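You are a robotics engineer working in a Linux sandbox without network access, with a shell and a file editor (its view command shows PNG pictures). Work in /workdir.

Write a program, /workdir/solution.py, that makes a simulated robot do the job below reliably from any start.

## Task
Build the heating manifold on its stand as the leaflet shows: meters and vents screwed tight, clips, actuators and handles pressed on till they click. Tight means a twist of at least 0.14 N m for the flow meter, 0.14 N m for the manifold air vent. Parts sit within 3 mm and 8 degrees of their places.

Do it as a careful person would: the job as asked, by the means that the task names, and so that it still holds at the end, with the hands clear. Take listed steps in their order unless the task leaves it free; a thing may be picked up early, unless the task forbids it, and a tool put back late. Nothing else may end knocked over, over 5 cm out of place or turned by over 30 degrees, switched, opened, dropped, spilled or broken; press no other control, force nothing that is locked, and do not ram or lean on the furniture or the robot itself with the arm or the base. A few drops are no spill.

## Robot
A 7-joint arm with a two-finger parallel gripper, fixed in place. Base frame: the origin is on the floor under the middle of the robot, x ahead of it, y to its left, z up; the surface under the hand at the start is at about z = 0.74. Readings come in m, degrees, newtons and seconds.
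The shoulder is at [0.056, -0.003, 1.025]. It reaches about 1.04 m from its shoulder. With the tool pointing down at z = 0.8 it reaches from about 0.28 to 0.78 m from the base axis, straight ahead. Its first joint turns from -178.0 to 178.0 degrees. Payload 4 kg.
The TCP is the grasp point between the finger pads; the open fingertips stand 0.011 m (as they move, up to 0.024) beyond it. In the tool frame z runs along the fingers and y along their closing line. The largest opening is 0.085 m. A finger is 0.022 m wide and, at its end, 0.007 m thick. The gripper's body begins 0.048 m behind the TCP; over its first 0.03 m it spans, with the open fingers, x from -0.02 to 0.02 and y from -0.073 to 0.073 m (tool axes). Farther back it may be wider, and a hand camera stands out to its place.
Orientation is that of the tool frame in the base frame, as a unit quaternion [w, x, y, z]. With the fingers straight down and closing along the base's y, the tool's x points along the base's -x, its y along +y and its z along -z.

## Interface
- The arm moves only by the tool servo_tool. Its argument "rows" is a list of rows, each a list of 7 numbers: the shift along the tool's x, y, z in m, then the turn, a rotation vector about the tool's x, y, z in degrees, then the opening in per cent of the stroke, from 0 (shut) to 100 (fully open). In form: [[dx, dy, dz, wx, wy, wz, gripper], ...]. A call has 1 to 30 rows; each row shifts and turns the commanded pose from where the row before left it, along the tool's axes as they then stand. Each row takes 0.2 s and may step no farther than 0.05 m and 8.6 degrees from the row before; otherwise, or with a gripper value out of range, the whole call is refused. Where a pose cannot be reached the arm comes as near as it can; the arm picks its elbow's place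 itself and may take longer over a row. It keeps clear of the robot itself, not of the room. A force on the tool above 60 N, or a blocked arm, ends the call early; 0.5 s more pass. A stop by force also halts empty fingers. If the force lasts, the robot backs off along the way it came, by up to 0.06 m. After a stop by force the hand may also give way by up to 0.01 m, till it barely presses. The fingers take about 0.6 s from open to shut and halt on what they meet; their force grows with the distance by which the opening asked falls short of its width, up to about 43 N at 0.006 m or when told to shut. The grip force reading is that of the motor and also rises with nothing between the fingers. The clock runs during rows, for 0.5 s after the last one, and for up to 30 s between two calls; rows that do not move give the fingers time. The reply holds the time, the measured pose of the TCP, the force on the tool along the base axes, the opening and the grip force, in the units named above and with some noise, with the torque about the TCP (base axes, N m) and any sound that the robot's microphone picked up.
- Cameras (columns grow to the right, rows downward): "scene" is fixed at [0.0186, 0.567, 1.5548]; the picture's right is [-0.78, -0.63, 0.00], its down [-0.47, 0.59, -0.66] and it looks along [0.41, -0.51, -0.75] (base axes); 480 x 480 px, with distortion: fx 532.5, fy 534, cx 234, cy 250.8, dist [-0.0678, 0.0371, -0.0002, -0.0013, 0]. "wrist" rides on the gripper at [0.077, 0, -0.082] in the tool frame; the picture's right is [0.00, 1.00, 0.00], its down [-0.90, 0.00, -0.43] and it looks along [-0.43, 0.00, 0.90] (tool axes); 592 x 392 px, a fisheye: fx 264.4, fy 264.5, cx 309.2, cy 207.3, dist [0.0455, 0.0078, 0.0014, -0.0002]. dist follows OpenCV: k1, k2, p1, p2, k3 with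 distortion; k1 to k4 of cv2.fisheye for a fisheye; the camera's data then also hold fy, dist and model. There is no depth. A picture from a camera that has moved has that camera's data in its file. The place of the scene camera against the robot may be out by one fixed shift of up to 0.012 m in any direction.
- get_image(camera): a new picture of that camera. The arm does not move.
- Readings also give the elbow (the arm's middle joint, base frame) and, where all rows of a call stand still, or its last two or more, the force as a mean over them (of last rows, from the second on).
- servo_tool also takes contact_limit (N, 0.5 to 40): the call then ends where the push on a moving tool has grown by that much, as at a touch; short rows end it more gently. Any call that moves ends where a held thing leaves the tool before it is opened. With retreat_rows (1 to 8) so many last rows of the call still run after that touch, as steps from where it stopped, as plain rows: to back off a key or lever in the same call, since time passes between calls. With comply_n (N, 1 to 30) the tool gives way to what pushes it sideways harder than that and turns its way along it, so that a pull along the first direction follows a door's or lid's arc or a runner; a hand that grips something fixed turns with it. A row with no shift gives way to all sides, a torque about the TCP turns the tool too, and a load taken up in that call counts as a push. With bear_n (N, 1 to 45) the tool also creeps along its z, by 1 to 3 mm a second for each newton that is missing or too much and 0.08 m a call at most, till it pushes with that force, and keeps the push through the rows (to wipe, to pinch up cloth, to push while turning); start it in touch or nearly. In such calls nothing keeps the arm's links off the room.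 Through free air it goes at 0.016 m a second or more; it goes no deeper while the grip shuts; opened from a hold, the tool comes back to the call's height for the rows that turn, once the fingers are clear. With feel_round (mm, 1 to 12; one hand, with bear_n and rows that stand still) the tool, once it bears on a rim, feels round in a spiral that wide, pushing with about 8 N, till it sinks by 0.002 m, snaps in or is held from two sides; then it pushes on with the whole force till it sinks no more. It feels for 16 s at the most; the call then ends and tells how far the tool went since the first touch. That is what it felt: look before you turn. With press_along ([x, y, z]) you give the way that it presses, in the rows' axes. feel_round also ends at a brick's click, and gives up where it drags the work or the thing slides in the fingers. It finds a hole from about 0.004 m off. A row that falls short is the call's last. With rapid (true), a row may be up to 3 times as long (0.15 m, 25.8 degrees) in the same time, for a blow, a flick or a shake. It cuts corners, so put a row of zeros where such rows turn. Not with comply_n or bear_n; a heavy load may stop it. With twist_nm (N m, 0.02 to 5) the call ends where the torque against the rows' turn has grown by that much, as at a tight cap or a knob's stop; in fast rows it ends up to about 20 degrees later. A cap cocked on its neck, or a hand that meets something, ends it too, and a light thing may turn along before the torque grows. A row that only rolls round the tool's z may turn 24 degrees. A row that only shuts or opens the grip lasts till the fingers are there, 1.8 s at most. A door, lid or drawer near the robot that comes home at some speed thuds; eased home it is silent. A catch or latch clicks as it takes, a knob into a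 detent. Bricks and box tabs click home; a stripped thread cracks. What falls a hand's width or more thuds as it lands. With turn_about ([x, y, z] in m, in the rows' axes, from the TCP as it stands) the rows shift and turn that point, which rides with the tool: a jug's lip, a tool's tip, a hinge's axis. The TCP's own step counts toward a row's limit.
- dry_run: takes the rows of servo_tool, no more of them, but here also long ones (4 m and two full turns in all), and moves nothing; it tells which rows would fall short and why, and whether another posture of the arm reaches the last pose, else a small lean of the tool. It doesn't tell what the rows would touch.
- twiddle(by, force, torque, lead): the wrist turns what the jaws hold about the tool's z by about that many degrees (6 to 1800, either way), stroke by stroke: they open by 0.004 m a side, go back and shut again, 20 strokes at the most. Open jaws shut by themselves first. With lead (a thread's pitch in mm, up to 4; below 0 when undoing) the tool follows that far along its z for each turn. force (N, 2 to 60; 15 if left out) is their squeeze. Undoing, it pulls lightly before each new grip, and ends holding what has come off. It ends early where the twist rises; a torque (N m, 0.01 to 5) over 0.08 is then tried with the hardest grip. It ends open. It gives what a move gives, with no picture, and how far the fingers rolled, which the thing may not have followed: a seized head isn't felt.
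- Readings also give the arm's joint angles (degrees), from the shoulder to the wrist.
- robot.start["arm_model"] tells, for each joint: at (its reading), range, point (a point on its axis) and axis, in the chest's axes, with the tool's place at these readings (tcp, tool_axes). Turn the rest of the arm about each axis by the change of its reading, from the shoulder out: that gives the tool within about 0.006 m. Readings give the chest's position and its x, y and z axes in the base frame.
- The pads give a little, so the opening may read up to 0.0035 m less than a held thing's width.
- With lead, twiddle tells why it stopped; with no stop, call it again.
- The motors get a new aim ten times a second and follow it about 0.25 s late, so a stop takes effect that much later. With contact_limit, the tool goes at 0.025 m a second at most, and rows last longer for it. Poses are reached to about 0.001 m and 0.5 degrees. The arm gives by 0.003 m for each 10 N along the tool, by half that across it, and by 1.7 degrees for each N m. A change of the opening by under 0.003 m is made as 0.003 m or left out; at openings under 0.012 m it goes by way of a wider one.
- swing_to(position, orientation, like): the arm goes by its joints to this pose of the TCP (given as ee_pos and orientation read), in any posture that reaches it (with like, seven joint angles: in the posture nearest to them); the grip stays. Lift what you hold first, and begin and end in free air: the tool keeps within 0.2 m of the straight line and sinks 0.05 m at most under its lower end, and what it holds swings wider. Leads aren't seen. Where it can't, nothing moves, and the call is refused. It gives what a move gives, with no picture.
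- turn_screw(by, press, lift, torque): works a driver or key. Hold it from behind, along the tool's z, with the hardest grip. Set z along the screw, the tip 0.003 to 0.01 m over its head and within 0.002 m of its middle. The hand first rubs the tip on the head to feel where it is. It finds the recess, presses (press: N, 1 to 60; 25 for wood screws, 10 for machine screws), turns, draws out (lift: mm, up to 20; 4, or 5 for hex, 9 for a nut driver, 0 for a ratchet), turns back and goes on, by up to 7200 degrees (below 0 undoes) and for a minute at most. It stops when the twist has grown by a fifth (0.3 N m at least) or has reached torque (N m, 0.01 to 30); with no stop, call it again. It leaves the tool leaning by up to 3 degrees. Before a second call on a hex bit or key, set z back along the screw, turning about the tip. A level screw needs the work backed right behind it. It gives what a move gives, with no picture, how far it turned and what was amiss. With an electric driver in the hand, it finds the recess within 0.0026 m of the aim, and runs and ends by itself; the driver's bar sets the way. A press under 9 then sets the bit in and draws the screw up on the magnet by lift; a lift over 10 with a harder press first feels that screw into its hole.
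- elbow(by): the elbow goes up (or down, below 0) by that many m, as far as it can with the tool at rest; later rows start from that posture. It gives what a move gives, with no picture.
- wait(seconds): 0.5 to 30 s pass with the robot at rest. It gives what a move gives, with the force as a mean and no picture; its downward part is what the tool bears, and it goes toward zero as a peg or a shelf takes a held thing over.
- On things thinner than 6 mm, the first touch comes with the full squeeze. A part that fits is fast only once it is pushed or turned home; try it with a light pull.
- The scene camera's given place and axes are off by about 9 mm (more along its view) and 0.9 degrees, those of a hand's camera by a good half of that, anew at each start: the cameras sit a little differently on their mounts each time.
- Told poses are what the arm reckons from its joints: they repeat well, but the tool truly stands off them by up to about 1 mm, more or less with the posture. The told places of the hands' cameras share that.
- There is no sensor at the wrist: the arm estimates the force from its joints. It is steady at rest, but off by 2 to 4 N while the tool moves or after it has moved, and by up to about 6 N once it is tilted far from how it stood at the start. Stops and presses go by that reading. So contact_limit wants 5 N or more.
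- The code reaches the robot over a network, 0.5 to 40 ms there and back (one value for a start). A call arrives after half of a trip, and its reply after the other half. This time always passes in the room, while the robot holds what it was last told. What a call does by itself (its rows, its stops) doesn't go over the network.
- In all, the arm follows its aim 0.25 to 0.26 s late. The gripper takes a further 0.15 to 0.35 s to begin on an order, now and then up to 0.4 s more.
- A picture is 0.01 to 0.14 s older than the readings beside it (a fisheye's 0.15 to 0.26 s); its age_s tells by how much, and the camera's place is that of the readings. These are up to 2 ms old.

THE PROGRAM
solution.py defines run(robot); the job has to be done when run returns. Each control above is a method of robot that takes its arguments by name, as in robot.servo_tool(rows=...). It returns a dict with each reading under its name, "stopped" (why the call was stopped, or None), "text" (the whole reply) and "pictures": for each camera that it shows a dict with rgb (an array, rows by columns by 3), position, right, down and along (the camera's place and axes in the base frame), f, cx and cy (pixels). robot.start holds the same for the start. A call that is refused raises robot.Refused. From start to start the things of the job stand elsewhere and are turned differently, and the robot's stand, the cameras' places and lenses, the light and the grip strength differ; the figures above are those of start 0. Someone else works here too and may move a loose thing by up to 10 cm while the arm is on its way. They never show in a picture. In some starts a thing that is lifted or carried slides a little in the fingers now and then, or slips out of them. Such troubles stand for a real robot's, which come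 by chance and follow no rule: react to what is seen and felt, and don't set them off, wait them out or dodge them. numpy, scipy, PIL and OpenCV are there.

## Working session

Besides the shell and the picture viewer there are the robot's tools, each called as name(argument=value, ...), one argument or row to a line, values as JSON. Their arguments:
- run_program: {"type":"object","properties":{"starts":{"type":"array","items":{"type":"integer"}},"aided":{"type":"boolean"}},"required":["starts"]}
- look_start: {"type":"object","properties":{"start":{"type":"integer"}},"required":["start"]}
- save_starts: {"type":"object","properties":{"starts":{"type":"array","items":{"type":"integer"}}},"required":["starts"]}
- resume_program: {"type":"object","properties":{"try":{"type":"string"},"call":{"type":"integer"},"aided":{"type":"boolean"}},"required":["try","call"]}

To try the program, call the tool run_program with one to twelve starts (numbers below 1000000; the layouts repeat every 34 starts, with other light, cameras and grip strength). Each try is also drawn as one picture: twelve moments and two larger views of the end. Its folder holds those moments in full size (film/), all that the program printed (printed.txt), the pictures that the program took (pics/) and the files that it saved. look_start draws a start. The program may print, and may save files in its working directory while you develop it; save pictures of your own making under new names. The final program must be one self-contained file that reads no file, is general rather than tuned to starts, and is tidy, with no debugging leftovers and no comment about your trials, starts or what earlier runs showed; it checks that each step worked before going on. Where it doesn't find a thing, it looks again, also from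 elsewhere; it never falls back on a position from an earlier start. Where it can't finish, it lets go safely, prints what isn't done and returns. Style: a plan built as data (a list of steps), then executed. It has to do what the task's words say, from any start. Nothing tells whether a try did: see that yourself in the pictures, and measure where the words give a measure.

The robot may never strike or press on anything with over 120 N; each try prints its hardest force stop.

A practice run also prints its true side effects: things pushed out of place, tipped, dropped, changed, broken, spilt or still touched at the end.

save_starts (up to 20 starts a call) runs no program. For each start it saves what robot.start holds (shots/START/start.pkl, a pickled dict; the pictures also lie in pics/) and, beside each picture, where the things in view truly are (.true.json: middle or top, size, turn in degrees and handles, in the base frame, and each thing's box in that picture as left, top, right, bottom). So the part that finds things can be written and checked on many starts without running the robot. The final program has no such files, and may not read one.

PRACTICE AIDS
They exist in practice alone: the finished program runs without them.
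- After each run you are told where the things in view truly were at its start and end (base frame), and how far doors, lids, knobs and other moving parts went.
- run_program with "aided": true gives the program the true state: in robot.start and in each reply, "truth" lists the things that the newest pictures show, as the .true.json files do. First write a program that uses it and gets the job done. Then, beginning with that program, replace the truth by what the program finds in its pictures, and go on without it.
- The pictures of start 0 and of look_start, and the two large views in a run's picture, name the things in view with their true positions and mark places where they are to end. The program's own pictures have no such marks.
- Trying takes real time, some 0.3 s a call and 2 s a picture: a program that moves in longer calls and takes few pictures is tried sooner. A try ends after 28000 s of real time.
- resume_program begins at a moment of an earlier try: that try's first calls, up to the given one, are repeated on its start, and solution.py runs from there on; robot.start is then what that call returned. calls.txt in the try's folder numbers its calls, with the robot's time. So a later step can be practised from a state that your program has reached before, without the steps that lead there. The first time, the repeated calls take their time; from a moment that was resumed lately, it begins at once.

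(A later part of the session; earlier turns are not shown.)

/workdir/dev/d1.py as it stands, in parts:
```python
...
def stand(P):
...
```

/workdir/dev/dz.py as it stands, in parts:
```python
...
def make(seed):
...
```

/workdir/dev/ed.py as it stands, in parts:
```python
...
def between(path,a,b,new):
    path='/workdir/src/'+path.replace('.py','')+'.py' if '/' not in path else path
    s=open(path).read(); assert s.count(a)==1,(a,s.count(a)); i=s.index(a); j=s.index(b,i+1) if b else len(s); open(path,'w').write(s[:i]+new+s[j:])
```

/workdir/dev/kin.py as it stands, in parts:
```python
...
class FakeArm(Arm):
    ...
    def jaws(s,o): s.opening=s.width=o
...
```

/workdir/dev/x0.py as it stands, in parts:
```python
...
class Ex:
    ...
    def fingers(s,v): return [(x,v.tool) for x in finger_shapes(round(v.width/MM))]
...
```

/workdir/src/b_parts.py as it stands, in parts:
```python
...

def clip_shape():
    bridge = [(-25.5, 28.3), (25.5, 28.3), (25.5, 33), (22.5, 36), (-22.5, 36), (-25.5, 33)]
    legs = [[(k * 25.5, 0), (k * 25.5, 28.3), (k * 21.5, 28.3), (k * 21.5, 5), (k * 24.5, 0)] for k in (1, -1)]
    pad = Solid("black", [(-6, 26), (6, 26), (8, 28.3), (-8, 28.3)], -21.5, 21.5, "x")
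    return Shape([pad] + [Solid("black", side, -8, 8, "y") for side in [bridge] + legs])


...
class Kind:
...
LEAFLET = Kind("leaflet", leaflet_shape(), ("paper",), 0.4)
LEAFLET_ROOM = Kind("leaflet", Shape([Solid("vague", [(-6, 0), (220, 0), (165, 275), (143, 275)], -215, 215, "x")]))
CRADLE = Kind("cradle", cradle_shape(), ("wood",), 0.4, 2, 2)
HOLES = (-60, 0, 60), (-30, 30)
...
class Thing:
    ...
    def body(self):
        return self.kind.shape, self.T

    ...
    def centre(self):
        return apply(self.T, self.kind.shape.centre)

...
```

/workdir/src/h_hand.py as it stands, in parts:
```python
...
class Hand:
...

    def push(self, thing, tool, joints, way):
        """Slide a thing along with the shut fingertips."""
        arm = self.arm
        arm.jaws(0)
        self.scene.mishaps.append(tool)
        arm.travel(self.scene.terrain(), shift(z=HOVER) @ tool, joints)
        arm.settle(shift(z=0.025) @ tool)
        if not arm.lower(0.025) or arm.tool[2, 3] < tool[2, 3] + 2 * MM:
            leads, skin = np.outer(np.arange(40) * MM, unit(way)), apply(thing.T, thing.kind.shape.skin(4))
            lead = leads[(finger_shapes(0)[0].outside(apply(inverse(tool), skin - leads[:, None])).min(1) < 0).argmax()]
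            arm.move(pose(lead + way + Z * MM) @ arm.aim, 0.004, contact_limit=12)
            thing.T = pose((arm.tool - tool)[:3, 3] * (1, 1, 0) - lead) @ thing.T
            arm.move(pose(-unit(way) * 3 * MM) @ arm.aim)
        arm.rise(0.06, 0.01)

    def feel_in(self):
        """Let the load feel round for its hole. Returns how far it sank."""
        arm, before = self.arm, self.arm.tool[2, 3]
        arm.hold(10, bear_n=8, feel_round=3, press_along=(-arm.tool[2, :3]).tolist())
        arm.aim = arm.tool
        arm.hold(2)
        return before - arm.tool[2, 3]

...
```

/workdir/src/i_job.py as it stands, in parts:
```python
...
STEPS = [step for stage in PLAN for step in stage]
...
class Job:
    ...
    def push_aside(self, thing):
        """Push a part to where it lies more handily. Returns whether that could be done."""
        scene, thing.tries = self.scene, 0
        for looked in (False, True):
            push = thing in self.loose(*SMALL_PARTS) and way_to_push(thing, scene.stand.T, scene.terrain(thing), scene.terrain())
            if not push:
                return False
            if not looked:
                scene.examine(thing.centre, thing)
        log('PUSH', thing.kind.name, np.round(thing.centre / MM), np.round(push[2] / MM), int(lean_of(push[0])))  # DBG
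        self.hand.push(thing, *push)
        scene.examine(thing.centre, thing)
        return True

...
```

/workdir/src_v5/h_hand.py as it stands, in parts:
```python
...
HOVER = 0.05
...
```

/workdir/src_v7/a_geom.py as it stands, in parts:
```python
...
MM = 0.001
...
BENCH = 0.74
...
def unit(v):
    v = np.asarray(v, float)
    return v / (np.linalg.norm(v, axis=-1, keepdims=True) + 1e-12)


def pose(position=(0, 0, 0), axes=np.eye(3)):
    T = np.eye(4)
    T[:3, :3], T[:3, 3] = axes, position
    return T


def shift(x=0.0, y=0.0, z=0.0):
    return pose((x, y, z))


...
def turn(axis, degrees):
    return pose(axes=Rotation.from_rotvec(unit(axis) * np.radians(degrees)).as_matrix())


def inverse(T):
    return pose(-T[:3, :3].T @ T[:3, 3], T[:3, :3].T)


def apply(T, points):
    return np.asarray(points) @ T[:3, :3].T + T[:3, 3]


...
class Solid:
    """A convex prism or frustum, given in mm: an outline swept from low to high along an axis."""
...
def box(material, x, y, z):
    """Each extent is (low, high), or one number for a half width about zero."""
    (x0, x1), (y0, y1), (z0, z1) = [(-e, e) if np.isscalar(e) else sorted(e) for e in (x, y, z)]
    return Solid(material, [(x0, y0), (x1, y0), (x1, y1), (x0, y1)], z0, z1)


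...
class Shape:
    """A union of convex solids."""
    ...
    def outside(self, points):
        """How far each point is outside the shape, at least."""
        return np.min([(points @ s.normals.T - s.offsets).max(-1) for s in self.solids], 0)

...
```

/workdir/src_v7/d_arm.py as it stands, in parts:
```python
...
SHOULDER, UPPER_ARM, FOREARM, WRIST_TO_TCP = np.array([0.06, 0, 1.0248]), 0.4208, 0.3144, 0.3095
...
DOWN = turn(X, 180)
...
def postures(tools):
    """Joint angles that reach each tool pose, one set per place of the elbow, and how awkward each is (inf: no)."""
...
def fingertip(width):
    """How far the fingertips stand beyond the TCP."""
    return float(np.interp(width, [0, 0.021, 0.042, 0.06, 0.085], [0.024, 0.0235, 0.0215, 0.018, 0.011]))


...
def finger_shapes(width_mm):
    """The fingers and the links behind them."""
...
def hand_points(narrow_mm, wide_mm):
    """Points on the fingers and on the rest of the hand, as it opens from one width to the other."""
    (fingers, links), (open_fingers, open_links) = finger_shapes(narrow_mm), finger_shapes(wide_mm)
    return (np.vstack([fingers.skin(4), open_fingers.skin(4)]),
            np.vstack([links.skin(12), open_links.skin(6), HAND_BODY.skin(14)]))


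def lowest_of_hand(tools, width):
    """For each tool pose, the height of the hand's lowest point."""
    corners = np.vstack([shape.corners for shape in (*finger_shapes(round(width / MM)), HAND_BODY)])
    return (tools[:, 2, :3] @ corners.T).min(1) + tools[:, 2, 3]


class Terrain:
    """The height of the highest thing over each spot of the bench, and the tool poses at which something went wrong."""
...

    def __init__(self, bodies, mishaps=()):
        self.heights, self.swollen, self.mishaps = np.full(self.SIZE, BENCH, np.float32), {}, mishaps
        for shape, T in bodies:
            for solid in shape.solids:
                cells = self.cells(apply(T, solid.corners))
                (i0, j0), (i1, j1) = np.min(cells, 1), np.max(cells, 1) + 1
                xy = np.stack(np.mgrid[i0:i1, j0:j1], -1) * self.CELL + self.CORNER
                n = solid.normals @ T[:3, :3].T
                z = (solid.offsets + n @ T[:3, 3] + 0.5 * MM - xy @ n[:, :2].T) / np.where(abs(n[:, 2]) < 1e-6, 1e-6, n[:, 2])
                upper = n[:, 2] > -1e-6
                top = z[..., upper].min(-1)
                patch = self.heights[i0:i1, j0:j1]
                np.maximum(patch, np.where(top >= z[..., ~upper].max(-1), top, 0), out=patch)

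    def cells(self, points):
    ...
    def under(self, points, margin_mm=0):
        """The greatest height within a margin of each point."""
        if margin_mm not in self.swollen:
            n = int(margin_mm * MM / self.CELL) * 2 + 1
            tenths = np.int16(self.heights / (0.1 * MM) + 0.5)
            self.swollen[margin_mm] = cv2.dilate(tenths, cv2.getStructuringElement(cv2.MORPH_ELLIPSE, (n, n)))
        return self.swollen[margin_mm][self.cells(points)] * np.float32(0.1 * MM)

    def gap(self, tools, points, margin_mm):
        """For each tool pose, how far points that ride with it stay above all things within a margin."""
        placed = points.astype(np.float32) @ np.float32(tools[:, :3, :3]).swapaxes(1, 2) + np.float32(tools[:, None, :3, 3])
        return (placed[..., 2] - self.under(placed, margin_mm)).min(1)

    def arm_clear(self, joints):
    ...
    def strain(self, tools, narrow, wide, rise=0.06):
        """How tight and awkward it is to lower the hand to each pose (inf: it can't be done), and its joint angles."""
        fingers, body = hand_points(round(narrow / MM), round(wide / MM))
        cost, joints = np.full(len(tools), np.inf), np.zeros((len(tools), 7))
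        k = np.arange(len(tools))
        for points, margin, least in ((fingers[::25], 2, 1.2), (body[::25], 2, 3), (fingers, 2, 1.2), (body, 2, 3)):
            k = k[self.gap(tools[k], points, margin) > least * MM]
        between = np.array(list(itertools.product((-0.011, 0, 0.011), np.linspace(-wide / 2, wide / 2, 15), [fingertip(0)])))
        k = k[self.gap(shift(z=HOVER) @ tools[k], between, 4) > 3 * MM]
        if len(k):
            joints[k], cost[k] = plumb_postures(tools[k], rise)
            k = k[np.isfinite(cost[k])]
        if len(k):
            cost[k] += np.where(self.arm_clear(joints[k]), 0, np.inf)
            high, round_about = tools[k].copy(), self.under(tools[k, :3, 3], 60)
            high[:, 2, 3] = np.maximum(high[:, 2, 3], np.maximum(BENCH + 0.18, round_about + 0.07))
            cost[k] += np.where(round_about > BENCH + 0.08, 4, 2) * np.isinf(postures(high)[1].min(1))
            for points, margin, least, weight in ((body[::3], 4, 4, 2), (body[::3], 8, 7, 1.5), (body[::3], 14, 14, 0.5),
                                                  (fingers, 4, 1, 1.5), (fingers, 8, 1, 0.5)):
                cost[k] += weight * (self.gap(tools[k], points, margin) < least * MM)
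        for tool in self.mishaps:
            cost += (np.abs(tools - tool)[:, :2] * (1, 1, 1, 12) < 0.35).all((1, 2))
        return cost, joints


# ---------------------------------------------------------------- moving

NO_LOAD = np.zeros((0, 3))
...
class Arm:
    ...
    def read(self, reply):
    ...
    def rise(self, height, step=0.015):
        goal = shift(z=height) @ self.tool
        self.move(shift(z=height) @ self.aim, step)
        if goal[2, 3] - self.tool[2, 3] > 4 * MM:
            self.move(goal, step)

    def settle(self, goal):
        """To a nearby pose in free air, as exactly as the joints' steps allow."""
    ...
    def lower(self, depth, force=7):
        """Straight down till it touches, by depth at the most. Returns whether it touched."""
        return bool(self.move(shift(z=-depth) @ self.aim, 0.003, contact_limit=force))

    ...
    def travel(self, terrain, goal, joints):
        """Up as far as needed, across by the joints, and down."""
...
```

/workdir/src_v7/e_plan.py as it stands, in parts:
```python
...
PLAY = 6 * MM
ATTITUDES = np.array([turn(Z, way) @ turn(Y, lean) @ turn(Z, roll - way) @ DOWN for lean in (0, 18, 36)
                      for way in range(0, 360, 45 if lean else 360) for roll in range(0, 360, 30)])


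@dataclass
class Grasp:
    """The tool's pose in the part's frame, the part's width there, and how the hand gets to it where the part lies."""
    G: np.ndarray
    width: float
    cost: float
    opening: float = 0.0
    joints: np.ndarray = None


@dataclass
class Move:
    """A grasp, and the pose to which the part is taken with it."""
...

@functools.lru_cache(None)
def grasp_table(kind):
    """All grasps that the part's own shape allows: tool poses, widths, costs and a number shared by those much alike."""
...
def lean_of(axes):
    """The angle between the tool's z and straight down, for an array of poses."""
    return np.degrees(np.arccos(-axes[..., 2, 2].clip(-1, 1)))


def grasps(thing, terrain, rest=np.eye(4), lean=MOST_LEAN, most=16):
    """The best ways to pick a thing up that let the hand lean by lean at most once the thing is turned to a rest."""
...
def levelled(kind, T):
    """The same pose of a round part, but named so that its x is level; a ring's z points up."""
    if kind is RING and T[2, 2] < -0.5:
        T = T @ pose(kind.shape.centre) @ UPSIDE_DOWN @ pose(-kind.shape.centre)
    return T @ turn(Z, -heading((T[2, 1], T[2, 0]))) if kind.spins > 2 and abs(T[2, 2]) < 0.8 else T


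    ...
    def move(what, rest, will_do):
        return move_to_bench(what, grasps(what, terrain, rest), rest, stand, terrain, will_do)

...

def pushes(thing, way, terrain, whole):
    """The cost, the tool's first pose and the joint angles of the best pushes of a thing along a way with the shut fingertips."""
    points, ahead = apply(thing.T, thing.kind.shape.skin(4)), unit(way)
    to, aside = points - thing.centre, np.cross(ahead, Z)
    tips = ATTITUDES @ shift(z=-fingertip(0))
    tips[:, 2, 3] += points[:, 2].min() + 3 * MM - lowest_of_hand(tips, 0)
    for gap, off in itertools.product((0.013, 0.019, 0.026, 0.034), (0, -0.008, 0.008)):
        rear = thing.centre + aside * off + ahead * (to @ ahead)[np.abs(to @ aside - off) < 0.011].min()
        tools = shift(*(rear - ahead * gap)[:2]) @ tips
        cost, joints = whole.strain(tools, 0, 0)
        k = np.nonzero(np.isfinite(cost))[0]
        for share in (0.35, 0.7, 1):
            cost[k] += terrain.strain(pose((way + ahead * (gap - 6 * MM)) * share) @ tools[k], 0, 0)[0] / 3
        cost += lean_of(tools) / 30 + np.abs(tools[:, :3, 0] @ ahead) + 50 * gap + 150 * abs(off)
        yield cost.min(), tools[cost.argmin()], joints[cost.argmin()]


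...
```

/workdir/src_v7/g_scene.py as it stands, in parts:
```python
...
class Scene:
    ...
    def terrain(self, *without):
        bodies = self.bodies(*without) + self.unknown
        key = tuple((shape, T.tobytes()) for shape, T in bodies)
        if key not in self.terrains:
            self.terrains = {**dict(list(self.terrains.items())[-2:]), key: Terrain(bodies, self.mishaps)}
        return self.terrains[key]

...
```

View /workdir/tmp/m.png

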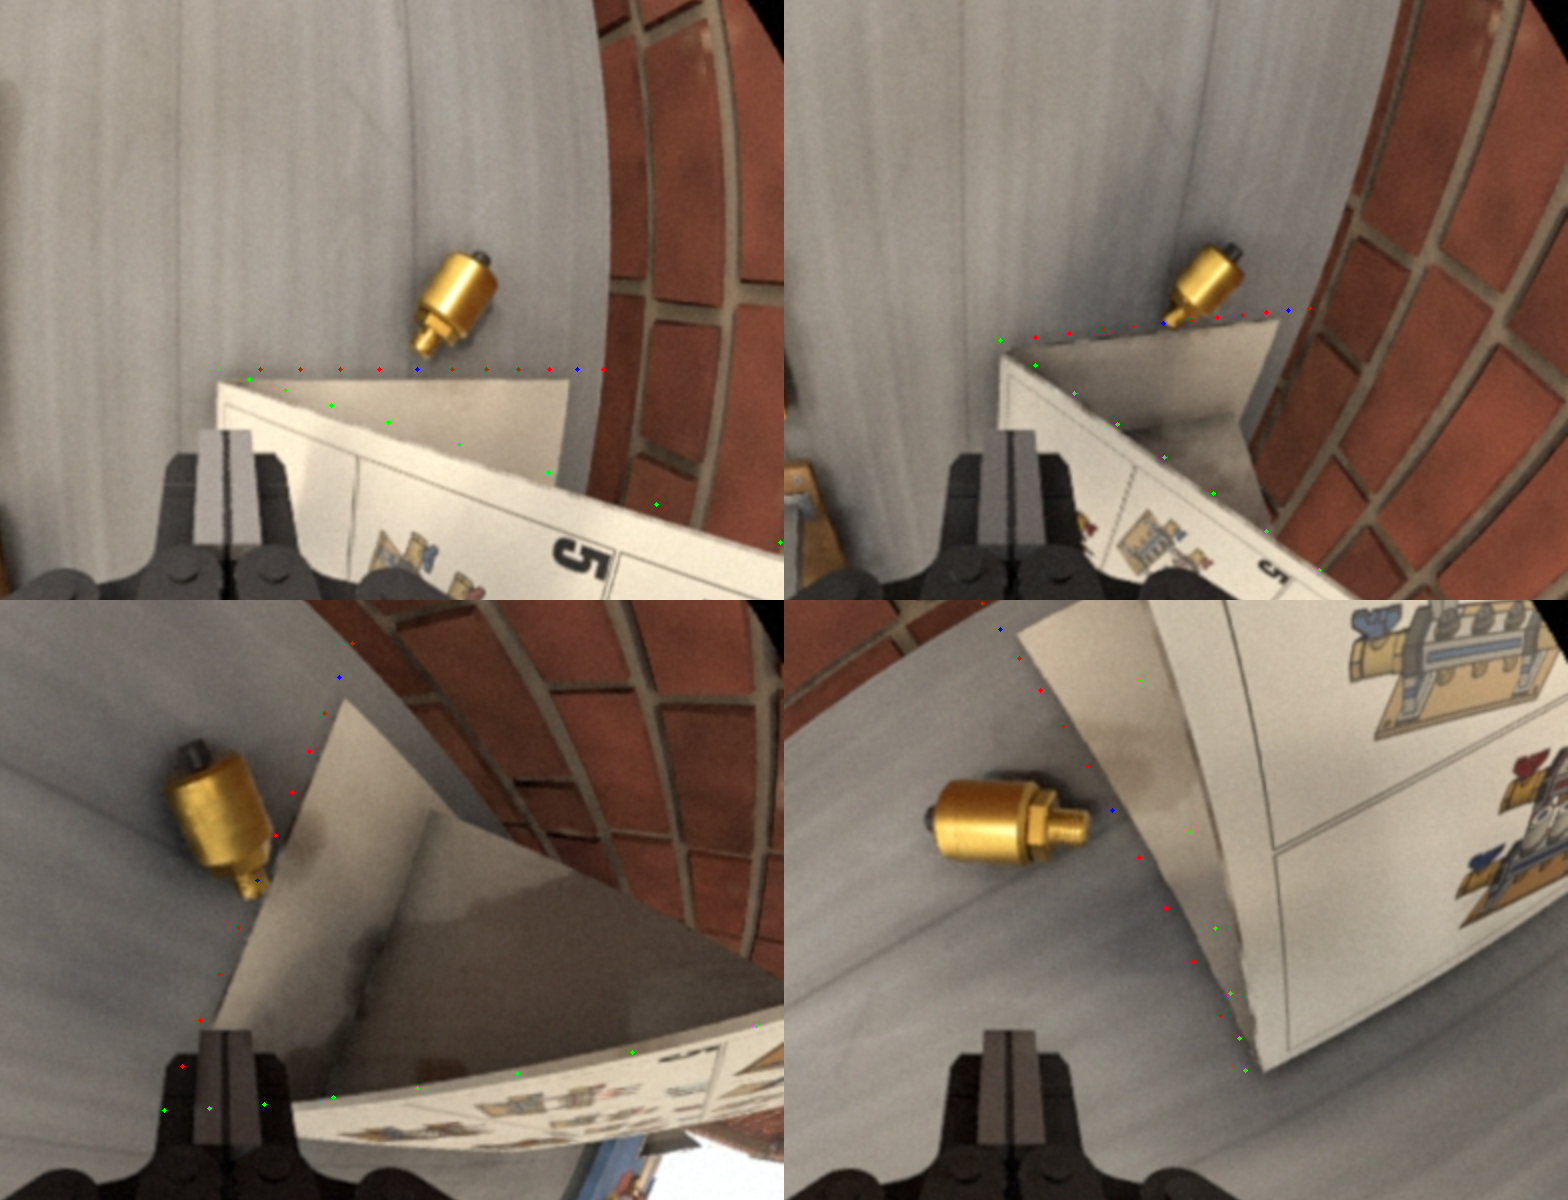

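```bash
cd /workdir; cat > tmp/e.py <<'E'
from dev.ed import *
sub('b_parts','''LEAFLET_ROOM = Kind("leaflet", Shape([Solid("vague", [(-6, 0), (220, 0), (165, 275), (143, 275)], -215, 215, "x")]))
''','''LEAFLET_ROOM = Kind("leaflet", leaflet_room())
''')
sub('b_parts','''def clip_shape():
''','''def leaflet_room():
    """What the leaflet, its prop and its foot take up."""
    sheet, prop = [(-6, 0), (12, 0), (165, 275), (143, 275)], [(0, 0), (220, 0), (165, 275), (150, 275)]
    return Shape([Solid("vague", sheet, -215, 215, "x"), Solid("vague", prop, -170, 170, "x"), box("vague", 212, (0, 205), (0, 2))])


def clip_shape():
''')
sub('d_arm','''    def __init__(self, bodies, mishaps=()):
        self.heights, self.swollen, self.mishaps = np.full(self.SIZE, BENCH, np.float32), {}, mishaps
''','''    def __init__(self, bodies, mishaps=(), height=lambda bottom, top: top):
        self.heights, self.swollen = np.full(self.SIZE, BENCH, np.float32), {}
        self.bodies, self.mishaps = bodies, mishaps
''')
sub('d_arm','''                top = z[..., upper].min(-1)
                patch = self.heights[i0:i1, j0:j1]
                np.maximum(patch, np.where(top >= z[..., ~upper].max(-1), top, 0), out=patch)
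''','''                bottom, top, patch = z[..., ~upper].max(-1), z[..., upper].min(-1), self.heights[i0:i1, j0:j1]
                np.maximum(patch, np.where(top >= bottom, height(bottom, top), 0), out=patch)
''')
sub('d_arm','''# ---------------------------------------------------------------- moving
''','''class Hollows(Terrain):
    """A terrain in which the room beneath what overhangs counts as free."""
    LOW, MIRROR = BENCH + 0.015, 2 * BENCH + 0.5

    def __init__(self, terrain):
        self.top = terrain
        self.ground = Terrain(terrain.bodies, height=lambda bottom, top: top * (bottom < self.LOW))
        self.roof = Terrain(terrain.bodies, height=lambda bottom, top: (self.MIRROR - bottom) * (bottom >= self.LOW))

    def over(self, points, margin_mm):
        top, ground, roof = (layer.under(points, margin_mm) for layer in (self.top, self.ground, self.roof))
        z = points[..., 2]
        return np.maximum(z - top, np.minimum(z - ground, self.MIRROR - roof - z))


# ---------------------------------------------------------------- moving
''')
sub('d_arm','''    def gap(self, tools, points, margin_mm):
        """For each tool pose, how far points that ride with it stay above all things within a margin."""
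        placed = points.astype(np.float32) @ np.float32(tools[:, :3, :3]).swapaxes(1, 2) + np.float32(tools[:, None, :3, 3])
        return (placed[..., 2] - self.under(placed, margin_mm)).min(1)
''','''    def over(self, points, margin_mm):
        return points[..., 2] - self.under(points, margin_mm)

    def gap(self, tools, points, margin_mm):
        """For each tool pose, how far points that ride with it stay above all things within a margin."""
        placed = points.astype(np.float32) @ np.float32(tools[:, :3, :3]).swapaxes(1, 2) + np.float32(tools[:, None, :3, 3])
        return self.over(placed, margin_mm).min(1)

    def room_for_hand(self, tools, narrow=0, wide=0):
        """The numbers of the tool poses in which the hand touches nothing as it opens from one width to the other."""
        (fingers, body), k = hand_points(round(narrow / MM), round(wide / MM)), np.arange(len(tools))
        for points, least in ((fingers[::25], 1.2), (body[::25], 3), (fingers, 1.2), (body, 3)):
            k = k[self.gap(tools[k], points, 2) > least * MM]
        return k
''')
sub('d_arm','''        k = np.arange(len(tools))
        for points, margin, least in ((fingers[::25], 2, 1.2), (body[::25], 2, 3), (fingers, 2, 1.2), (body, 2, 3)):
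            k = k[self.gap(tools[k], points, margin) > least * MM]
        between''','''        k = self.room_for_hand(tools, narrow, wide)
        between''')
between('e_plan','def pushes(thing, way, terrain, whole):','\x00','') if False else None
s=open('/workdir/src/e_plan.py').read()
s=s[:s.index('def pushes(thing, way, terrain, whole):')]+'''def poses_behind(thing, ahead, tips):
    """Tool poses with the shut fingertips behind a thing or in its hollow, how far they are from it, and their costs."""
    to, aside = apply(thing.T, thing.kind.shape.skin(4)) - thing.centre, np.cross(ahead, Z)
    found = []
    for off, back in itertools.product((0, -0.008, 0.008), np.arange(-0.07, 0.02, 0.006)):
        along = (to @ ahead - back)[np.abs(to @ aside - off) < 0.008]
        gap = along[along > -7 * MM].min(initial=1)
        if 8 * MM < gap < 36 * MM:
            tools = shift(*(thing.centre + aside * off + ahead * back)[:2]) @ tips
            pulls = np.maximum(-tools[:, :3, 2] @ ahead, 0)
            cost = lean_of(tools) / 30 + np.abs(tools[:, :3, 0] @ ahead) + 2 * pulls + 50 * gap + 150 * abs(off)
            found.append((tools, np.full(len(tools), gap), cost))
    return map(np.concatenate, zip(*found))


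def free_slides(tools, ways, hollows):
    """The numbers of the tool poses from which the shut hand may slide, each along its way."""
    k = np.arange(len(tools))
    for share in (1, 0.5, 0.25, 0.75, 0.125, 0.375, 0.625, 0.875):
        k = k[hollows.room_for_hand(slid(tools[k], ways[k] * share))]
    return k


def slid(tools, ways):
    tools = tools.copy()
    tools[:, :3, 3] += ways
    return tools


def best_push(thing, way, tips, beside, whole):
    """The best push of a thing along a way, or None. beside and whole are the hollows without the thing and with it."""
    tools, gaps, costs = poses_behind(thing, unit(way), tips)
    ways, order = way + np.outer(gaps - 6 * MM, unit(way)), np.argsort(costs)
    order = order[beside.gap(slid(tools, ways)[order], hand_points(0, 0)[1][::25], 2) > 3 * MM]
    for batch in np.array_split(order, len(order) // 300 + 1):
        batch = batch[whole.room_for_hand(tools[batch])]
        batch = batch[free_slides(tools[batch], ways[batch], beside)]
        for entry in (0, 0.02, 0.04, 0.07):
            out = -unit(tools[batch, :3, 2] * (1, 1, 0) + 1e-9) * entry
            k = whole.top.room_for_hand(slid(tools[batch], out))
            k = k[free_slides(tools[batch[k]], out[k], whole)] if entry else k
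            firsts, ends = slid(tools[batch[k]], out[k]), slid(tools[batch[k]], ways[batch[k]])
            cost, joints = whole.top.strain(firsts, 0, 0)
            for stop in (tools[batch[k]], ends):
                q, awkward = postures(stop)
                cost += np.where(np.abs(q - joints[:, None]).max(-1) < 45, awkward, np.inf).min(1, initial=np.inf) / 2
                cost += 2 * (beside.gap(stop, hand_points(0, 0)[1][::3], 6) < 6 * MM)
            cost += costs[batch[k]] + 40 * entry
            if np.isfinite(cost).any():
                i = cost.argmin()
                return Push(firsts[i], joints[i], tools[batch[k[i]]], way, cost[i])
    return None


def way_to_push(thing, stand, terrain, whole):
    """How to push a thing to where it can be picked up. If there is no free way, it may glance off a low edge."""
    points = apply(thing.T, thing.kind.shape.skin(4))
    core = points - unit((points - thing.centre) * (1, 1, 0)) * 2.5 * MM
    tips = POKES @ shift(z=-fingertip(0))
    tips[:, 2, 3] += points[:, 2].min() + 3 * MM - lowest_of_hand(tips, 0)
    tips = tips[np.isfinite(postures(shift(*thing.centre[:2]) @ tips)[1].min(1))]
    (_, y, _), beside, whole = apply(inverse(stand), thing.centre), Hollows(terrain), Hollows(whole)
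    front, back = min(-0.22, y - MM), max(0.36, y + MM)
    for edge, length in itertools.product((2.5 * MM, 12.5 * MM), (0.02, 0.04, 0.07, 0.1, 0.14)) if thing.on_bench and len(tips) else ():
        found = []
        for direction in range(0, 360, 30):
            way = apply(turn(Z, direction), stand[:3, 0] * length)
            path = np.array([pose(way * share) for share in np.linspace(0.1, 1, 10)])
            there = Thing(thing.kind, path[-1] @ thing.T)
            x, y, _ = apply(inverse(stand), there.centre)
            if abs(x) < 0.58 and front < y < back and beside.gap(path, core, 0).min() > -edge:
                picks = grasps(there, terrain, there.T, most=4)
                if len(picks) == 4 and (push := best_push(thing, way, tips, beside, whole)):
                    found.append((push.cost + picks[-1].cost, push))
        if found:
            return min(found, key=lambda pair: pair[0])[1]
    return None
'''
open('/workdir/src/e_plan.py','w').write(s)
sub('e_plan','''ATTITUDES = np.array([turn(Z, way) @ turn(Y, lean) @ turn(Z, roll - way) @ DOWN for lean in (0, 18, 36)
                      for way in range(0, 360, 45 if lean else 360) for roll in range(0, 360, 30)])
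''','''ATTITUDES, POKES = (np.array([turn(Z, way) @ turn(Y, lean) @ turn(Z, roll - way) @ DOWN for lean in leans
                              for way in np.arange(0, 360, step if lean else 360) for roll in range(0, 360, 30)])
                    for leans, step in (((0, 18, 36), 45), ((0, 12, 24, 36, 47, 57), 22.5)))
''')
sub('e_plan','''@functools.lru_cache(None)
def grasp_table''','''@dataclass
class Push:
    """Where the shut hand comes down and in which posture, where it slides to get behind a part, and the part's way."""
    first: np.ndarray
    joints: np.ndarray
    behind: np.ndarray
    way: np.ndarray
    cost: float


@functools.lru_cache(None)
def grasp_table''')
between('h_hand','    def push(self, thing, tool, joints, way):','    def feel_in(self):','''    def push(self, thing, push):
        """Slide a thing along with the shut fingertips, and take them out the way they came."""
        arm, ahead, skin = self.arm, unit(push.way), apply(thing.T, thing.kind.shape.skin(4))
        leads = np.outer(np.arange(40) * MM, ahead)
        lead = leads[(finger_shapes(0)[0].outside(apply(inverse(push.behind), skin - leads[:, None])).min(1) < 0).argmax()]
        arm.jaws(0)
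        self.scene.mishaps.append(push.first)
        arm.travel(self.scene.terrain(), shift(z=HOVER) @ push.first, push.joints)
        arm.settle(shift(z=0.025) @ push.first)
        if not arm.lower(0.025) or arm.tool[2, 3] < push.first[2, 3] + 2 * MM:
            first, stopped = arm.aim, None
            trail = [first]
            if not np.allclose(push.behind, push.first):
                stopped = arm.move(pose((push.behind - push.first)[:3, 3]) @ first, 0.004, contact_limit=8)
                trail.append(arm.aim)
            if not stopped:
                arm.move(pose(lead + push.way + Z * MM) @ arm.aim, 0.004, contact_limit=12)
                thing.T = pose((arm.tool - push.behind)[:3, 3] * (1, 1, 0) - lead) @ thing.T
            for stop in reversed(trail):
                arm.move(shift(z=MM) @ stop, 0.006, contact_limit=12)
        arm.rise(0.06, 0.01)

''')
sub('i_job','''np.round(push[2] / MM), int(lean_of(push[0])))''','''np.round(push.way / MM), int(lean_of(push.first)), np.round((push.behind - push.first)[:3, 3] / MM))''')
sub('i_job','self.hand.push(thing, *push)','self.hand.push(thing, push)')
E
./py -m tmp.e; sed -n '/def push(self/,/def bear_down/p' src/h_hand.py | tail -28; time ./py -m dev.dz z0 s 7 26 39 40 61 63 65 71 179 183 192 200 209 210 211 213 215
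```

```text
            if not stopped:
                arm.move(pose(lead + push.way + Z * MM) @ arm.aim, 0.004, contact_limit=12)
                thing.T = pose((arm.tool - push.behind)[:3, 3] * (1, 1, 0) - lead) @ thing.T
            for stop in reversed(trail):
                arm.move(shift(z=MM) @ stop, 0.006, contact_limit=12)
        arm.rise(0.06, 0.01)

    def feel_in(self):
        """Let the load feel round for its hole. Returns how far it sank."""
        arm, before = self.arm, self.arm.tool[2, 3]
        arm.hold(10, bear_n=8, feel_round=3, press_along=(-arm.tool[2, :3]).tolist())
        arm.aim = arm.tool
        arm.hold(2)
        return before - arm.tool[2, 3]

    def slide_down(self, T):
        """Let go of a ring that is cocked on its tube and push it to a pose with the fingertips. Returns whether it is there."""
        arm, gap = self.arm, 19 * MM
        self.let_go(T)
        goal = pose(apply(T, Z * (RING_HEIGHT * MM + fingertip(gap))), arm.tool[:3, :3])
        arm.settle(shift(z=0.05) @ goal)
        arm.jaws(gap)
        there = arm.lower(0.056) and abs(arm.tool[2, 3] - goal[2, 3]) < 3 * MM
        log('  slid', there, np.round((arm.tool - goal)[:3, 3] / MM, 1))  # DBG
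        arm.rise(0.06, 0.012)
        return there

    def bear_down(self, thing):
7 True saddle clip [154  27  18] leaf [ 197 -141] tilt 179 yaw 34 reach 0.57 13s {'ASIDE': 1, 'PUSH': 1}
26 True blue handle [ 223 -239    7] leaf [ 214 -440] tilt 90 yaw -162 reach 0.18 4s {'PUSH': 1}
39 False blue handle [-142  105    7] leaf [-218  -78] tilt 90 yaw -120 reach 0.70 11s {'no blue handle can b': 3}
40 False actuator [38 -4 35] leaf [  39 -223] tilt 179 yaw 25 reach 0.53 26s {'no actuator can be b': 3}
61 False red handle [-50   2  18] leaf [ -51 -217] tilt 89 yaw 0 reach 0.47 6s {'no red handle can be': 3}
63 True flow meter [-171  -25   10] leaf [-151 -235] tilt 96 yaw 62 reach 0.50 7s {'PUSH': 1}
65 False lock ring [19 16 17] leaf [   8 -193] tilt 0 yaw -126 reach 0.50 26s {'no lock ring can be ': 3}
71 False flow meter [58 -6 23] leaf [ 100 -172] tilt 96 yaw 28 reach 0.53 9s {'no flow meter can be': 3}
179 False flow meter [-11 178  11] leaf [-86  -8] tilt 96 yaw 6 reach 0.76 19s {'no flow meter can be': 3}
183 False saddle clip [-33  18  35] leaf [-111 -168] tilt 89 yaw -5 reach 0.60 8s {'no saddle clip can b': 3}
192 False saddle clip [-90   0  30] leaf [  -9 -192] tilt 179 yaw 96 reach 0.47 2s {'no saddle clip can b': 3}
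200 False blue handle [-26 111   7] leaf [ -26 -109] tilt 90 yaw 153 reach 0.69 8s {'no blue handle can b': 3}
209 False flow meter [68  1 23] leaf [  44 -198] tilt 97 yaw 4 reach 0.60 9s {'no flow meter can be': 3}
210 True red handle [-158    0    7] leaf [-121 -201] tilt 90 yaw -156 reach 0.62 5s {'ASIDE': 1, 'PUSH': 1}
211 False saddle clip [211 221   8] leaf [204   8] tilt 89 yaw -1 reach 0.75 5s {'no saddle clip can b': 3}
213 False lock ring [26 12 17] leaf [  15 -196] tilt 0 yaw -126 reach 0.49 25s {'no lock ring can be ': 3}
215 True flow meter [-203   38   10] leaf [-219 -173] tilt 97 yaw -171 reach 0.61 6s {'PUSH': 1}
17 Counter({False: 12, True: 5}) pushed 5
real	3m15.440s
user	3m13.584s
sys	0m0.851s
```

```bash
cd /workdir; cat > tmp/e.py <<'E'
from dev.ed import *
sub('e_plan','''    for edge, length in itertools.product((2.5 * MM, 12.5 * MM), (0.02, 0.04, 0.07, 0.1, 0.14)) if thing.on_bench and len(tips) else ():
''','''    lengths = (0.02, 0.04, 0.07, 0.1, 0.15, 0.22, 0.3) if thing.on_bench and len(tips) else ()
    for edge, length in itertools.product((2.5 * MM, 12.5 * MM), lengths):
''')
sub('e_plan','''np.linspace(0.1, 1, 10)])''','''np.linspace(0.05, 1, 20)])''')
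sub('e_plan','''best_push(thing, way, tips, beside, whole)):''','''best_push(thing, unit(way) * min(length, 0.07), tips, beside, whole)):''')
sub('e_plan','''"""How to push a thing to where it can be picked up. If there is no free way, it may glance off a low edge."""''','''"""How to push a thing to, or toward, where it can be picked up. If there is no free way, it may glance off a low edge."""''')
E
./py -m tmp.e; time ./py -m dev.dz z0 s 39 179 200 211
```

```text
39 False blue handle [-142  105    7] leaf [-218  -78] tilt 90 yaw -120 reach 0.70 12s {'no blue handle can b': 3}
179 False flow meter [-11 178  11] leaf [-86  -8] tilt 96 yaw 6 reach 0.76 20s {'no flow meter can be': 3}
200 False blue handle [-26 111   7] leaf [ -26 -109] tilt 90 yaw 153 reach 0.69 10s {'no blue handle can b': 3}
211 False saddle clip [211 221   8] leaf [204   8] tilt 89 yaw -1 reach 0.75 5s {'no saddle clip can b': 3}
4 Counter({False: 4}) pushed 0
real	0m48.858s
user	0m47.665s
sys	0m0.344s
```

```bash
cd /workdir; cat > dev/dz2.py <<'E'
from dev.dz import *
for seed in map(int,sys.argv[1:]):
    job,step,th,name=make(seed); sc=job.scene; S=sc.stand.T; terrain,whole=sc.terrain(th),sc.terrain(); th.T=levelled(th.kind,th.T)
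    print(seed,name,'shoulder in stand',np.int32(apply(inverse(S),SHOULDER)*1000),'step',STEPS.index(step))
    points = apply(th.T, th.kind.shape.skin(4)); core = points - unit((points - th.centre) * (1, 1, 0)) * 2.5 * MM
    tips = POKES @ shift(z=-fingertip(0)); tips[:, 2, 3] += points[:, 2].min() + 3 * MM - lowest_of_hand(tips, 0)
    tips = tips[np.isfinite(postures(shift(*th.centre[:2]) @ tips)[1].min(1))]; print('tips',collections.Counter(np.int32(lean_of(tips)+.5).tolist()))
    B,W=Hollows(terrain),Hollows(whole)
    for d in range(0,360,30):
        ah=apply(turn(Z,d),S[:3,0]); tools,g,c=poses_behind(th,ah,tips); k=W.room_for_hand(tools[:]) if len(tools)<3000 else np.concatenate([b[W.room_for_hand(tools[b])] for b in np.array_split(np.arange(len(tools)),10)])
        row=''
        for l in (0.02,0.04,0.07,0.1,0.15,0.22,0.3):
            path=np.array([pose(ah*l*s) for s in np.linspace(.05,1,20)]); there=Thing(th.kind,path[-1]@th.T)
            row+='#' if B.gap(path,core,0).min()<-2.5*MM else str(len(grasps(there,terrain,there.T,most=4)))
        print(' ',d,row,'behind',len(k),[bool(best_push(th,ah*l,tips,B,W)) for l in (0.02,0.07)])
E
./py -m dev.dz2 39 179 200 211
```

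```text
39 start99 shoulder in stand [  -7 -582  284] step 6
tips Counter({12: 120, 24: 96, 36: 96, 47: 96, 57: 96, 0: 12})
  0 000000# behind 679 [True, False]
  30 0132### behind 0 [False, False]
  60 030#### behind 8 [False, False]
  90 14##### behind 48 [False, False]
  120 44444## behind 10 [False, False]
  150 2440### behind 0 [False, False]
  180 0000000 behind 7 [False, False]
  210 0###### behind 294 [False, False]
  240 0###### behind 953 [True, False]
  270 ####### behind 1432 [True, False]
  300 ####### behind 1755 [True, False]
  330 ####### behind 1995 [True, False]
179 start99 shoulder in stand [  -7 -582  284] step 9
tips Counter({24: 84, 36: 84, 47: 84, 57: 84, 12: 60})
  0 ####### behind 199 [True, True]
  30 ####### behind 590 [True, False]
  60 ####### behind 189 [True, False]
  90 ####### behind 258 [False, False]
  120 ####### behind 432 [False, False]
  150 ####### behind 721 [True, False]
  180 ####### behind 308 [True, True]
  210 ####0## behind 0 [False, False]
  240 ####### behind 0 [False, False]
  270 ##0#### behind 0 [False, False]
  300 ##4#### behind 0 [False, False]
  330 ####0## behind 0 [False, False]
200 start21 shoulder in stand [  -7 -581  284] step 6
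tips Counter({12: 132, 24: 108, 36: 108, 47: 96, 57: 84, 0: 12})
  0 0000040 behind 43 [False, False]
  30 02440## behind 0 [False, False]
  60 244#### behind 0 [False, False]
  90 240#### behind 0 [False, False]
  120 044#### behind 0 [False, False]
  150 0024### behind 0 [False, False]
  180 0000### behind 65 [False, False]
  210 ####### behind 842 [True, False]
  240 ####### behind 1654 [False, False]
  270 ####### behind 1775 [False, False]
  300 ####### behind 1574 [False, False]
  330 ####### behind 566 [True, False]
211 _start6 shoulder in stand [-100 -465  284] step 5
tips Counter({24: 84, 36: 84, 47: 84, 57: 84, 12: 72})
  0 ####### behind 2 [False, False]
  30 ####### behind 366 [False, False]
  60 ####### behind 1100 [True, False]
  90 ####### behind 2252 [True, False]
  120 ####### behind 3357 [True, False]
  150 ####### behind 2736 [True, False]
  180 ####### behind 2213 [False, False]
  210 ####### behind 1426 [False, False]
  240 ####### behind 503 [False, False]
  270 ####### behind 0 [False, False]
  300 ####### behind 0 [False, False]
  330 ####### behind 0 [False, False]
```

```bash
cd /workdir; grep -il "drag" runs/*/log.txt | head; grep -i -A12 "^DRAG" runs/03[01]*/log.txt | cut -c1-190 | head -50; for r in runs/03[89]* runs/04[02]*; do [ $r != runs/042_start101 -a $r != runs/040_start57 ] && grep -c "^PUSH" $r/log.txt; done | tr '\n' ' '
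```

```text
runs/031_start6/log.txt
runs/031_start6/log.txt:DRAG saddle clip [ 731. -368.  748.] [-12.  22.   0.]
runs/031_start6/log.txt-451 servo order<hold<jaws 798.9 [ 654.9 -391.   828.5] F [-0.9, -1.9, -0.9] w 0.0 33.6
runs/031_start6/log.txt-452 swing swing<travel<drag 803.9 [ 671.6 -373.1  830.1] F [-1.1, -1.1, -1.1] q [-37, 63, 1, 43, -15, 68, -51] w 0.0 33.6
runs/031_start6/log.txt-453 swing swing<travel<drag 808.7 [ 715.8 -352.7  812.2] F [-2.2, -0.1, -1.1] q [-25, 60, 3, 54, 4, 49, -126] w 0.0 33.3
runs/031_start6/log.txt-454 servo order<move<settle 810.0 [ 715.4 -352.6  796.4] F [-2.0, -0.8, 0.8] w 0.0 33.5
runs/031_start6/log.txt-455 servo order<move<settle 811.1 [ 716.7 -352.3  796.9] F [-2.8, -0.6, 0.5] w 0.0 33.0
runs/031_start6/log.txt-456 servo order<move<settle 812.2 [ 715.1 -352.7  796.9] F [-1.4, -0.8, -0.3] w 0.0 33.1
runs/031_start6/log.txt-457 servo order<move<settle 813.3 [ 717.  -352.3  796.8] F [-2.2, -1.1, -0.1] w 0.0 33.4
runs/031_start6/log.txt-458 servo order<move<settle 814.5 [ 715.6 -352.5  796.8] F [-0.8, -0.9, -0.3] w 0.0 33.6
runs/031_start6/log.txt-459 servo order<move<settle 815.6 [ 716.8 -352.4  797.1] F [-1.5, -2.2, -0.5] w 0.0 33.2
runs/031_start6/log.txt-460 servo order<move<lower 818.2 [ 717.  -352.   780.1] F [-3.1, -0.9, 1.1] w 0.0 33.9 stopped in row 9: TOUCH
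runs/031_start6/log.txt-461 servo order<drag<make_room 820.0 [ 703.7 -330.8  769.1] F [-2.0, -1.8, -0.6] w 0.0 33.1 bear_n=7
runs/031_start6/log.txt-462 servo order<move<rise 823.1 [ 704.2 -331.4  819. ] F [-2.5, -0.4, -1.0] w 0.0 33.2
--
runs/031_start6/log.txt:DRAG saddle clip [ 733. -367.  748.] [-12.  22.   0.]
runs/031_start6/log.txt-475 servo order<hold<jaws 846.7 [ 689.2 -355.9  852.6] F [-1.0, -0.8, -0.5] w 0.0 33.5
runs/031_start6/log.txt-476 swing swing<travel<drag 853.1 [ 717.1 -350.9  811.7] F [-2.5, -0.7, 0.2] q [-24, 60, 3, 53, 4, 50, -126] w 0.0 33.6
runs/031_start6/log.txt-477 servo order<move<settle 854.3 [ 717.4 -351.1  797.1] F [-1.8, -0.9, 0.4] w 0.0 33.8
runs/031_start6/log.txt-478 servo order<move<lower 857.0 [ 718.  -351.1  780.1] F [-2.3, -0.8, 0.7] w 0.0 33.5 stopped in row 10: TOUCH
runs/031_start6/log.txt-479 servo order<drag<make_room 858.9 [ 706.1 -328.9  771.9] F [-3.0, -1.6, -1.5] w 0.0 33.1 bear_n=7
runs/031_start6/log.txt-480 servo order<move<rise 862.0 [ 706.6 -329.3  821.6] F [-2.0, -1.0, -2.2] w 0.0 33.7
runs/031_start6/log.txt-481 swing swing<travel<look_at 866.2 [ 698.8 -282.8  840.7] F [-2.2, -1.8, -0.8] q [-20, 52, 1, 66, 9, 46, -74] w 0.0 33.8
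runs/031_start6/log.txt-483 PIC 80 view<look_at<look_round
runs/031_start6/log.txt-484 swing swing<travel<look_at 872.9 [ 682.1 -311.4  849.1] F [-1.7, -0.5, -1.6] q [-19, 59, 0, 49, 18, 67, 12] w 0.0 33.2
runs/031_start6/log.txt-486 PIC 81 view<look_at<look_round
runs/031_start6/log.txt-  recheck saddle clip * 0.0 1.57 [-0.2 -0.7  0. ]
runs/031_start6/log.txt-  recheck actuator  0.64 1.01 [-0.1  0.   0. ]
--
runs/031_start6/log.txt:DRAG saddle clip [ 744. -367.  748.] [-25.   0.   0.]
runs/031_start6/log.txt-493 servo order<hold<jaws 886.7 [ 666.9 -390.1  828. ] F [-0.3, -1.7, 0.7] w 0.0 33.8
runs/031_start6/log.txt-494 swing swing<travel<drag 891.7 [ 684.2 -373.2  830.2] F [-2.1, -0.5, -0.3] q [-36, 65, 1, 39, -15, 70, -52] w 0.0 33.6
runs/031_start6/log.txt-495 swing swing<travel<drag 896.3 [ 727.1 -352.8  811.9] F [-2.9, -0.9, -1.0] q [-24, 62, 4, 50, 3, 52, -126] w 0.0 34.0
runs/031_start6/log.txt-496 servo order<move<settle 897.6 [ 727.3 -352.3  796.7] F [-1.8, -0.6, -0.9] w 0.0 33.8
runs/031_start6/log.txt-497 servo order<move<settle 898.7 [ 726.6 -353.4  796.9] F [-1.2, -0.7, -0.8] w 0.0 33.6
runs/031_start6/log.txt-498 servo order<move<settle 899.8 [ 727.3 -352.2  796.9] F [-1.5, -1.1, -0.9] w 0.0 33.5
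runs/031_start6/log.txt-499 servo order<move<settle 900.9 [ 728.  -352.8  796.8] F [-2.5, -0.6, -0.8] w 0.0 33.6
runs/031_start6/log.txt-500 servo order<move<settle 902.0 [ 726.7 -353.1  796.7] F [-2.0, -1.5, -1.2] w 0.0 33.8
runs/031_start6/log.txt-501 servo order<move<settle 903.1 [ 727.4 -352.4  796.7] F [-2.5, -1.4, -0.6] w 0.0 33.7
runs/031_start6/log.txt-502 servo order<move<lower 905.7 [ 728.2 -352.6  780. ] F [-1.8, -1.3, 0.9] w 0.0 33.6 stopped in row 9: TOUCH
runs/031_start6/log.txt-503 servo order<drag<make_room 907.5 [ 702.2 -353.5  771.2] F [-2.1, -1.4, -0.6] w 0.0 34.0 bear_n=7
runs/031_start6/log.txt-504 servo order<move<rise 910.6 [ 702.5 -351.9  821.5] F [-1.8, -0.8, -2.4] w 0.0 33.3
--
runs/031_start6/log.txt:DRAG saddle clip [ 743. -368.  748.] [-25.   0.   0.]
runs/031_start6/log.txt-517 servo order<hold<jaws 935.9 [ 665.4 -391.5  828.6] F [-0.1, -1.2, 0.2] w 0.0 33.6
runs/031_start6/log.txt-518 swing swing<travel<drag 940.9 [ 684.2 -372.7  829.9] F [-1.7, -0.9, 0.1] q [-36, 65, 2, 40, -16, 69, -52] w 0.0 33.4
runs/031_start6/log.txt-519 swing swing<travel<drag 945.5 [ 726.4 -353.8  811.4] F [-1.9, -0.4, -0.9] q [-24, 62, 3, 50, 4, 51, -126] w 0.0 33.4
runs/031_start6/log.txt-520 servo order<move<settle 946.8 [ 726.5 -353.8  796.8] F [-2.9, -0.9, 1.3] w 0.0 33.5
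runs/031_start6/log.txt-521 servo order<move<lower 949.5 [ 726.7 -353.8  779.9] F [-2.3, -0.9, 0.9] w 0.0 33.5 stopped in row 10: TOUCH
runs/031_start6/log.txt-522 servo order<drag<make_room 951.4 [ 702.1 -354.6  769.4] F [-1.9, -0.4, 0.7] w 0.0 33.7 bear_n=7
runs/031_start6/log.txt-523 servo order<move<rise 954.5 [ 702.7 -354.7  820. ] F [-2.7, -1.2, -2.2] w 0.0 33.3
0 1 2 0 1 0 3 0 0 0 1 3 0 0 0 0 3 0 0 0 0 0 0 8 5 0 0 0 0 0 0 2 0 2 
```

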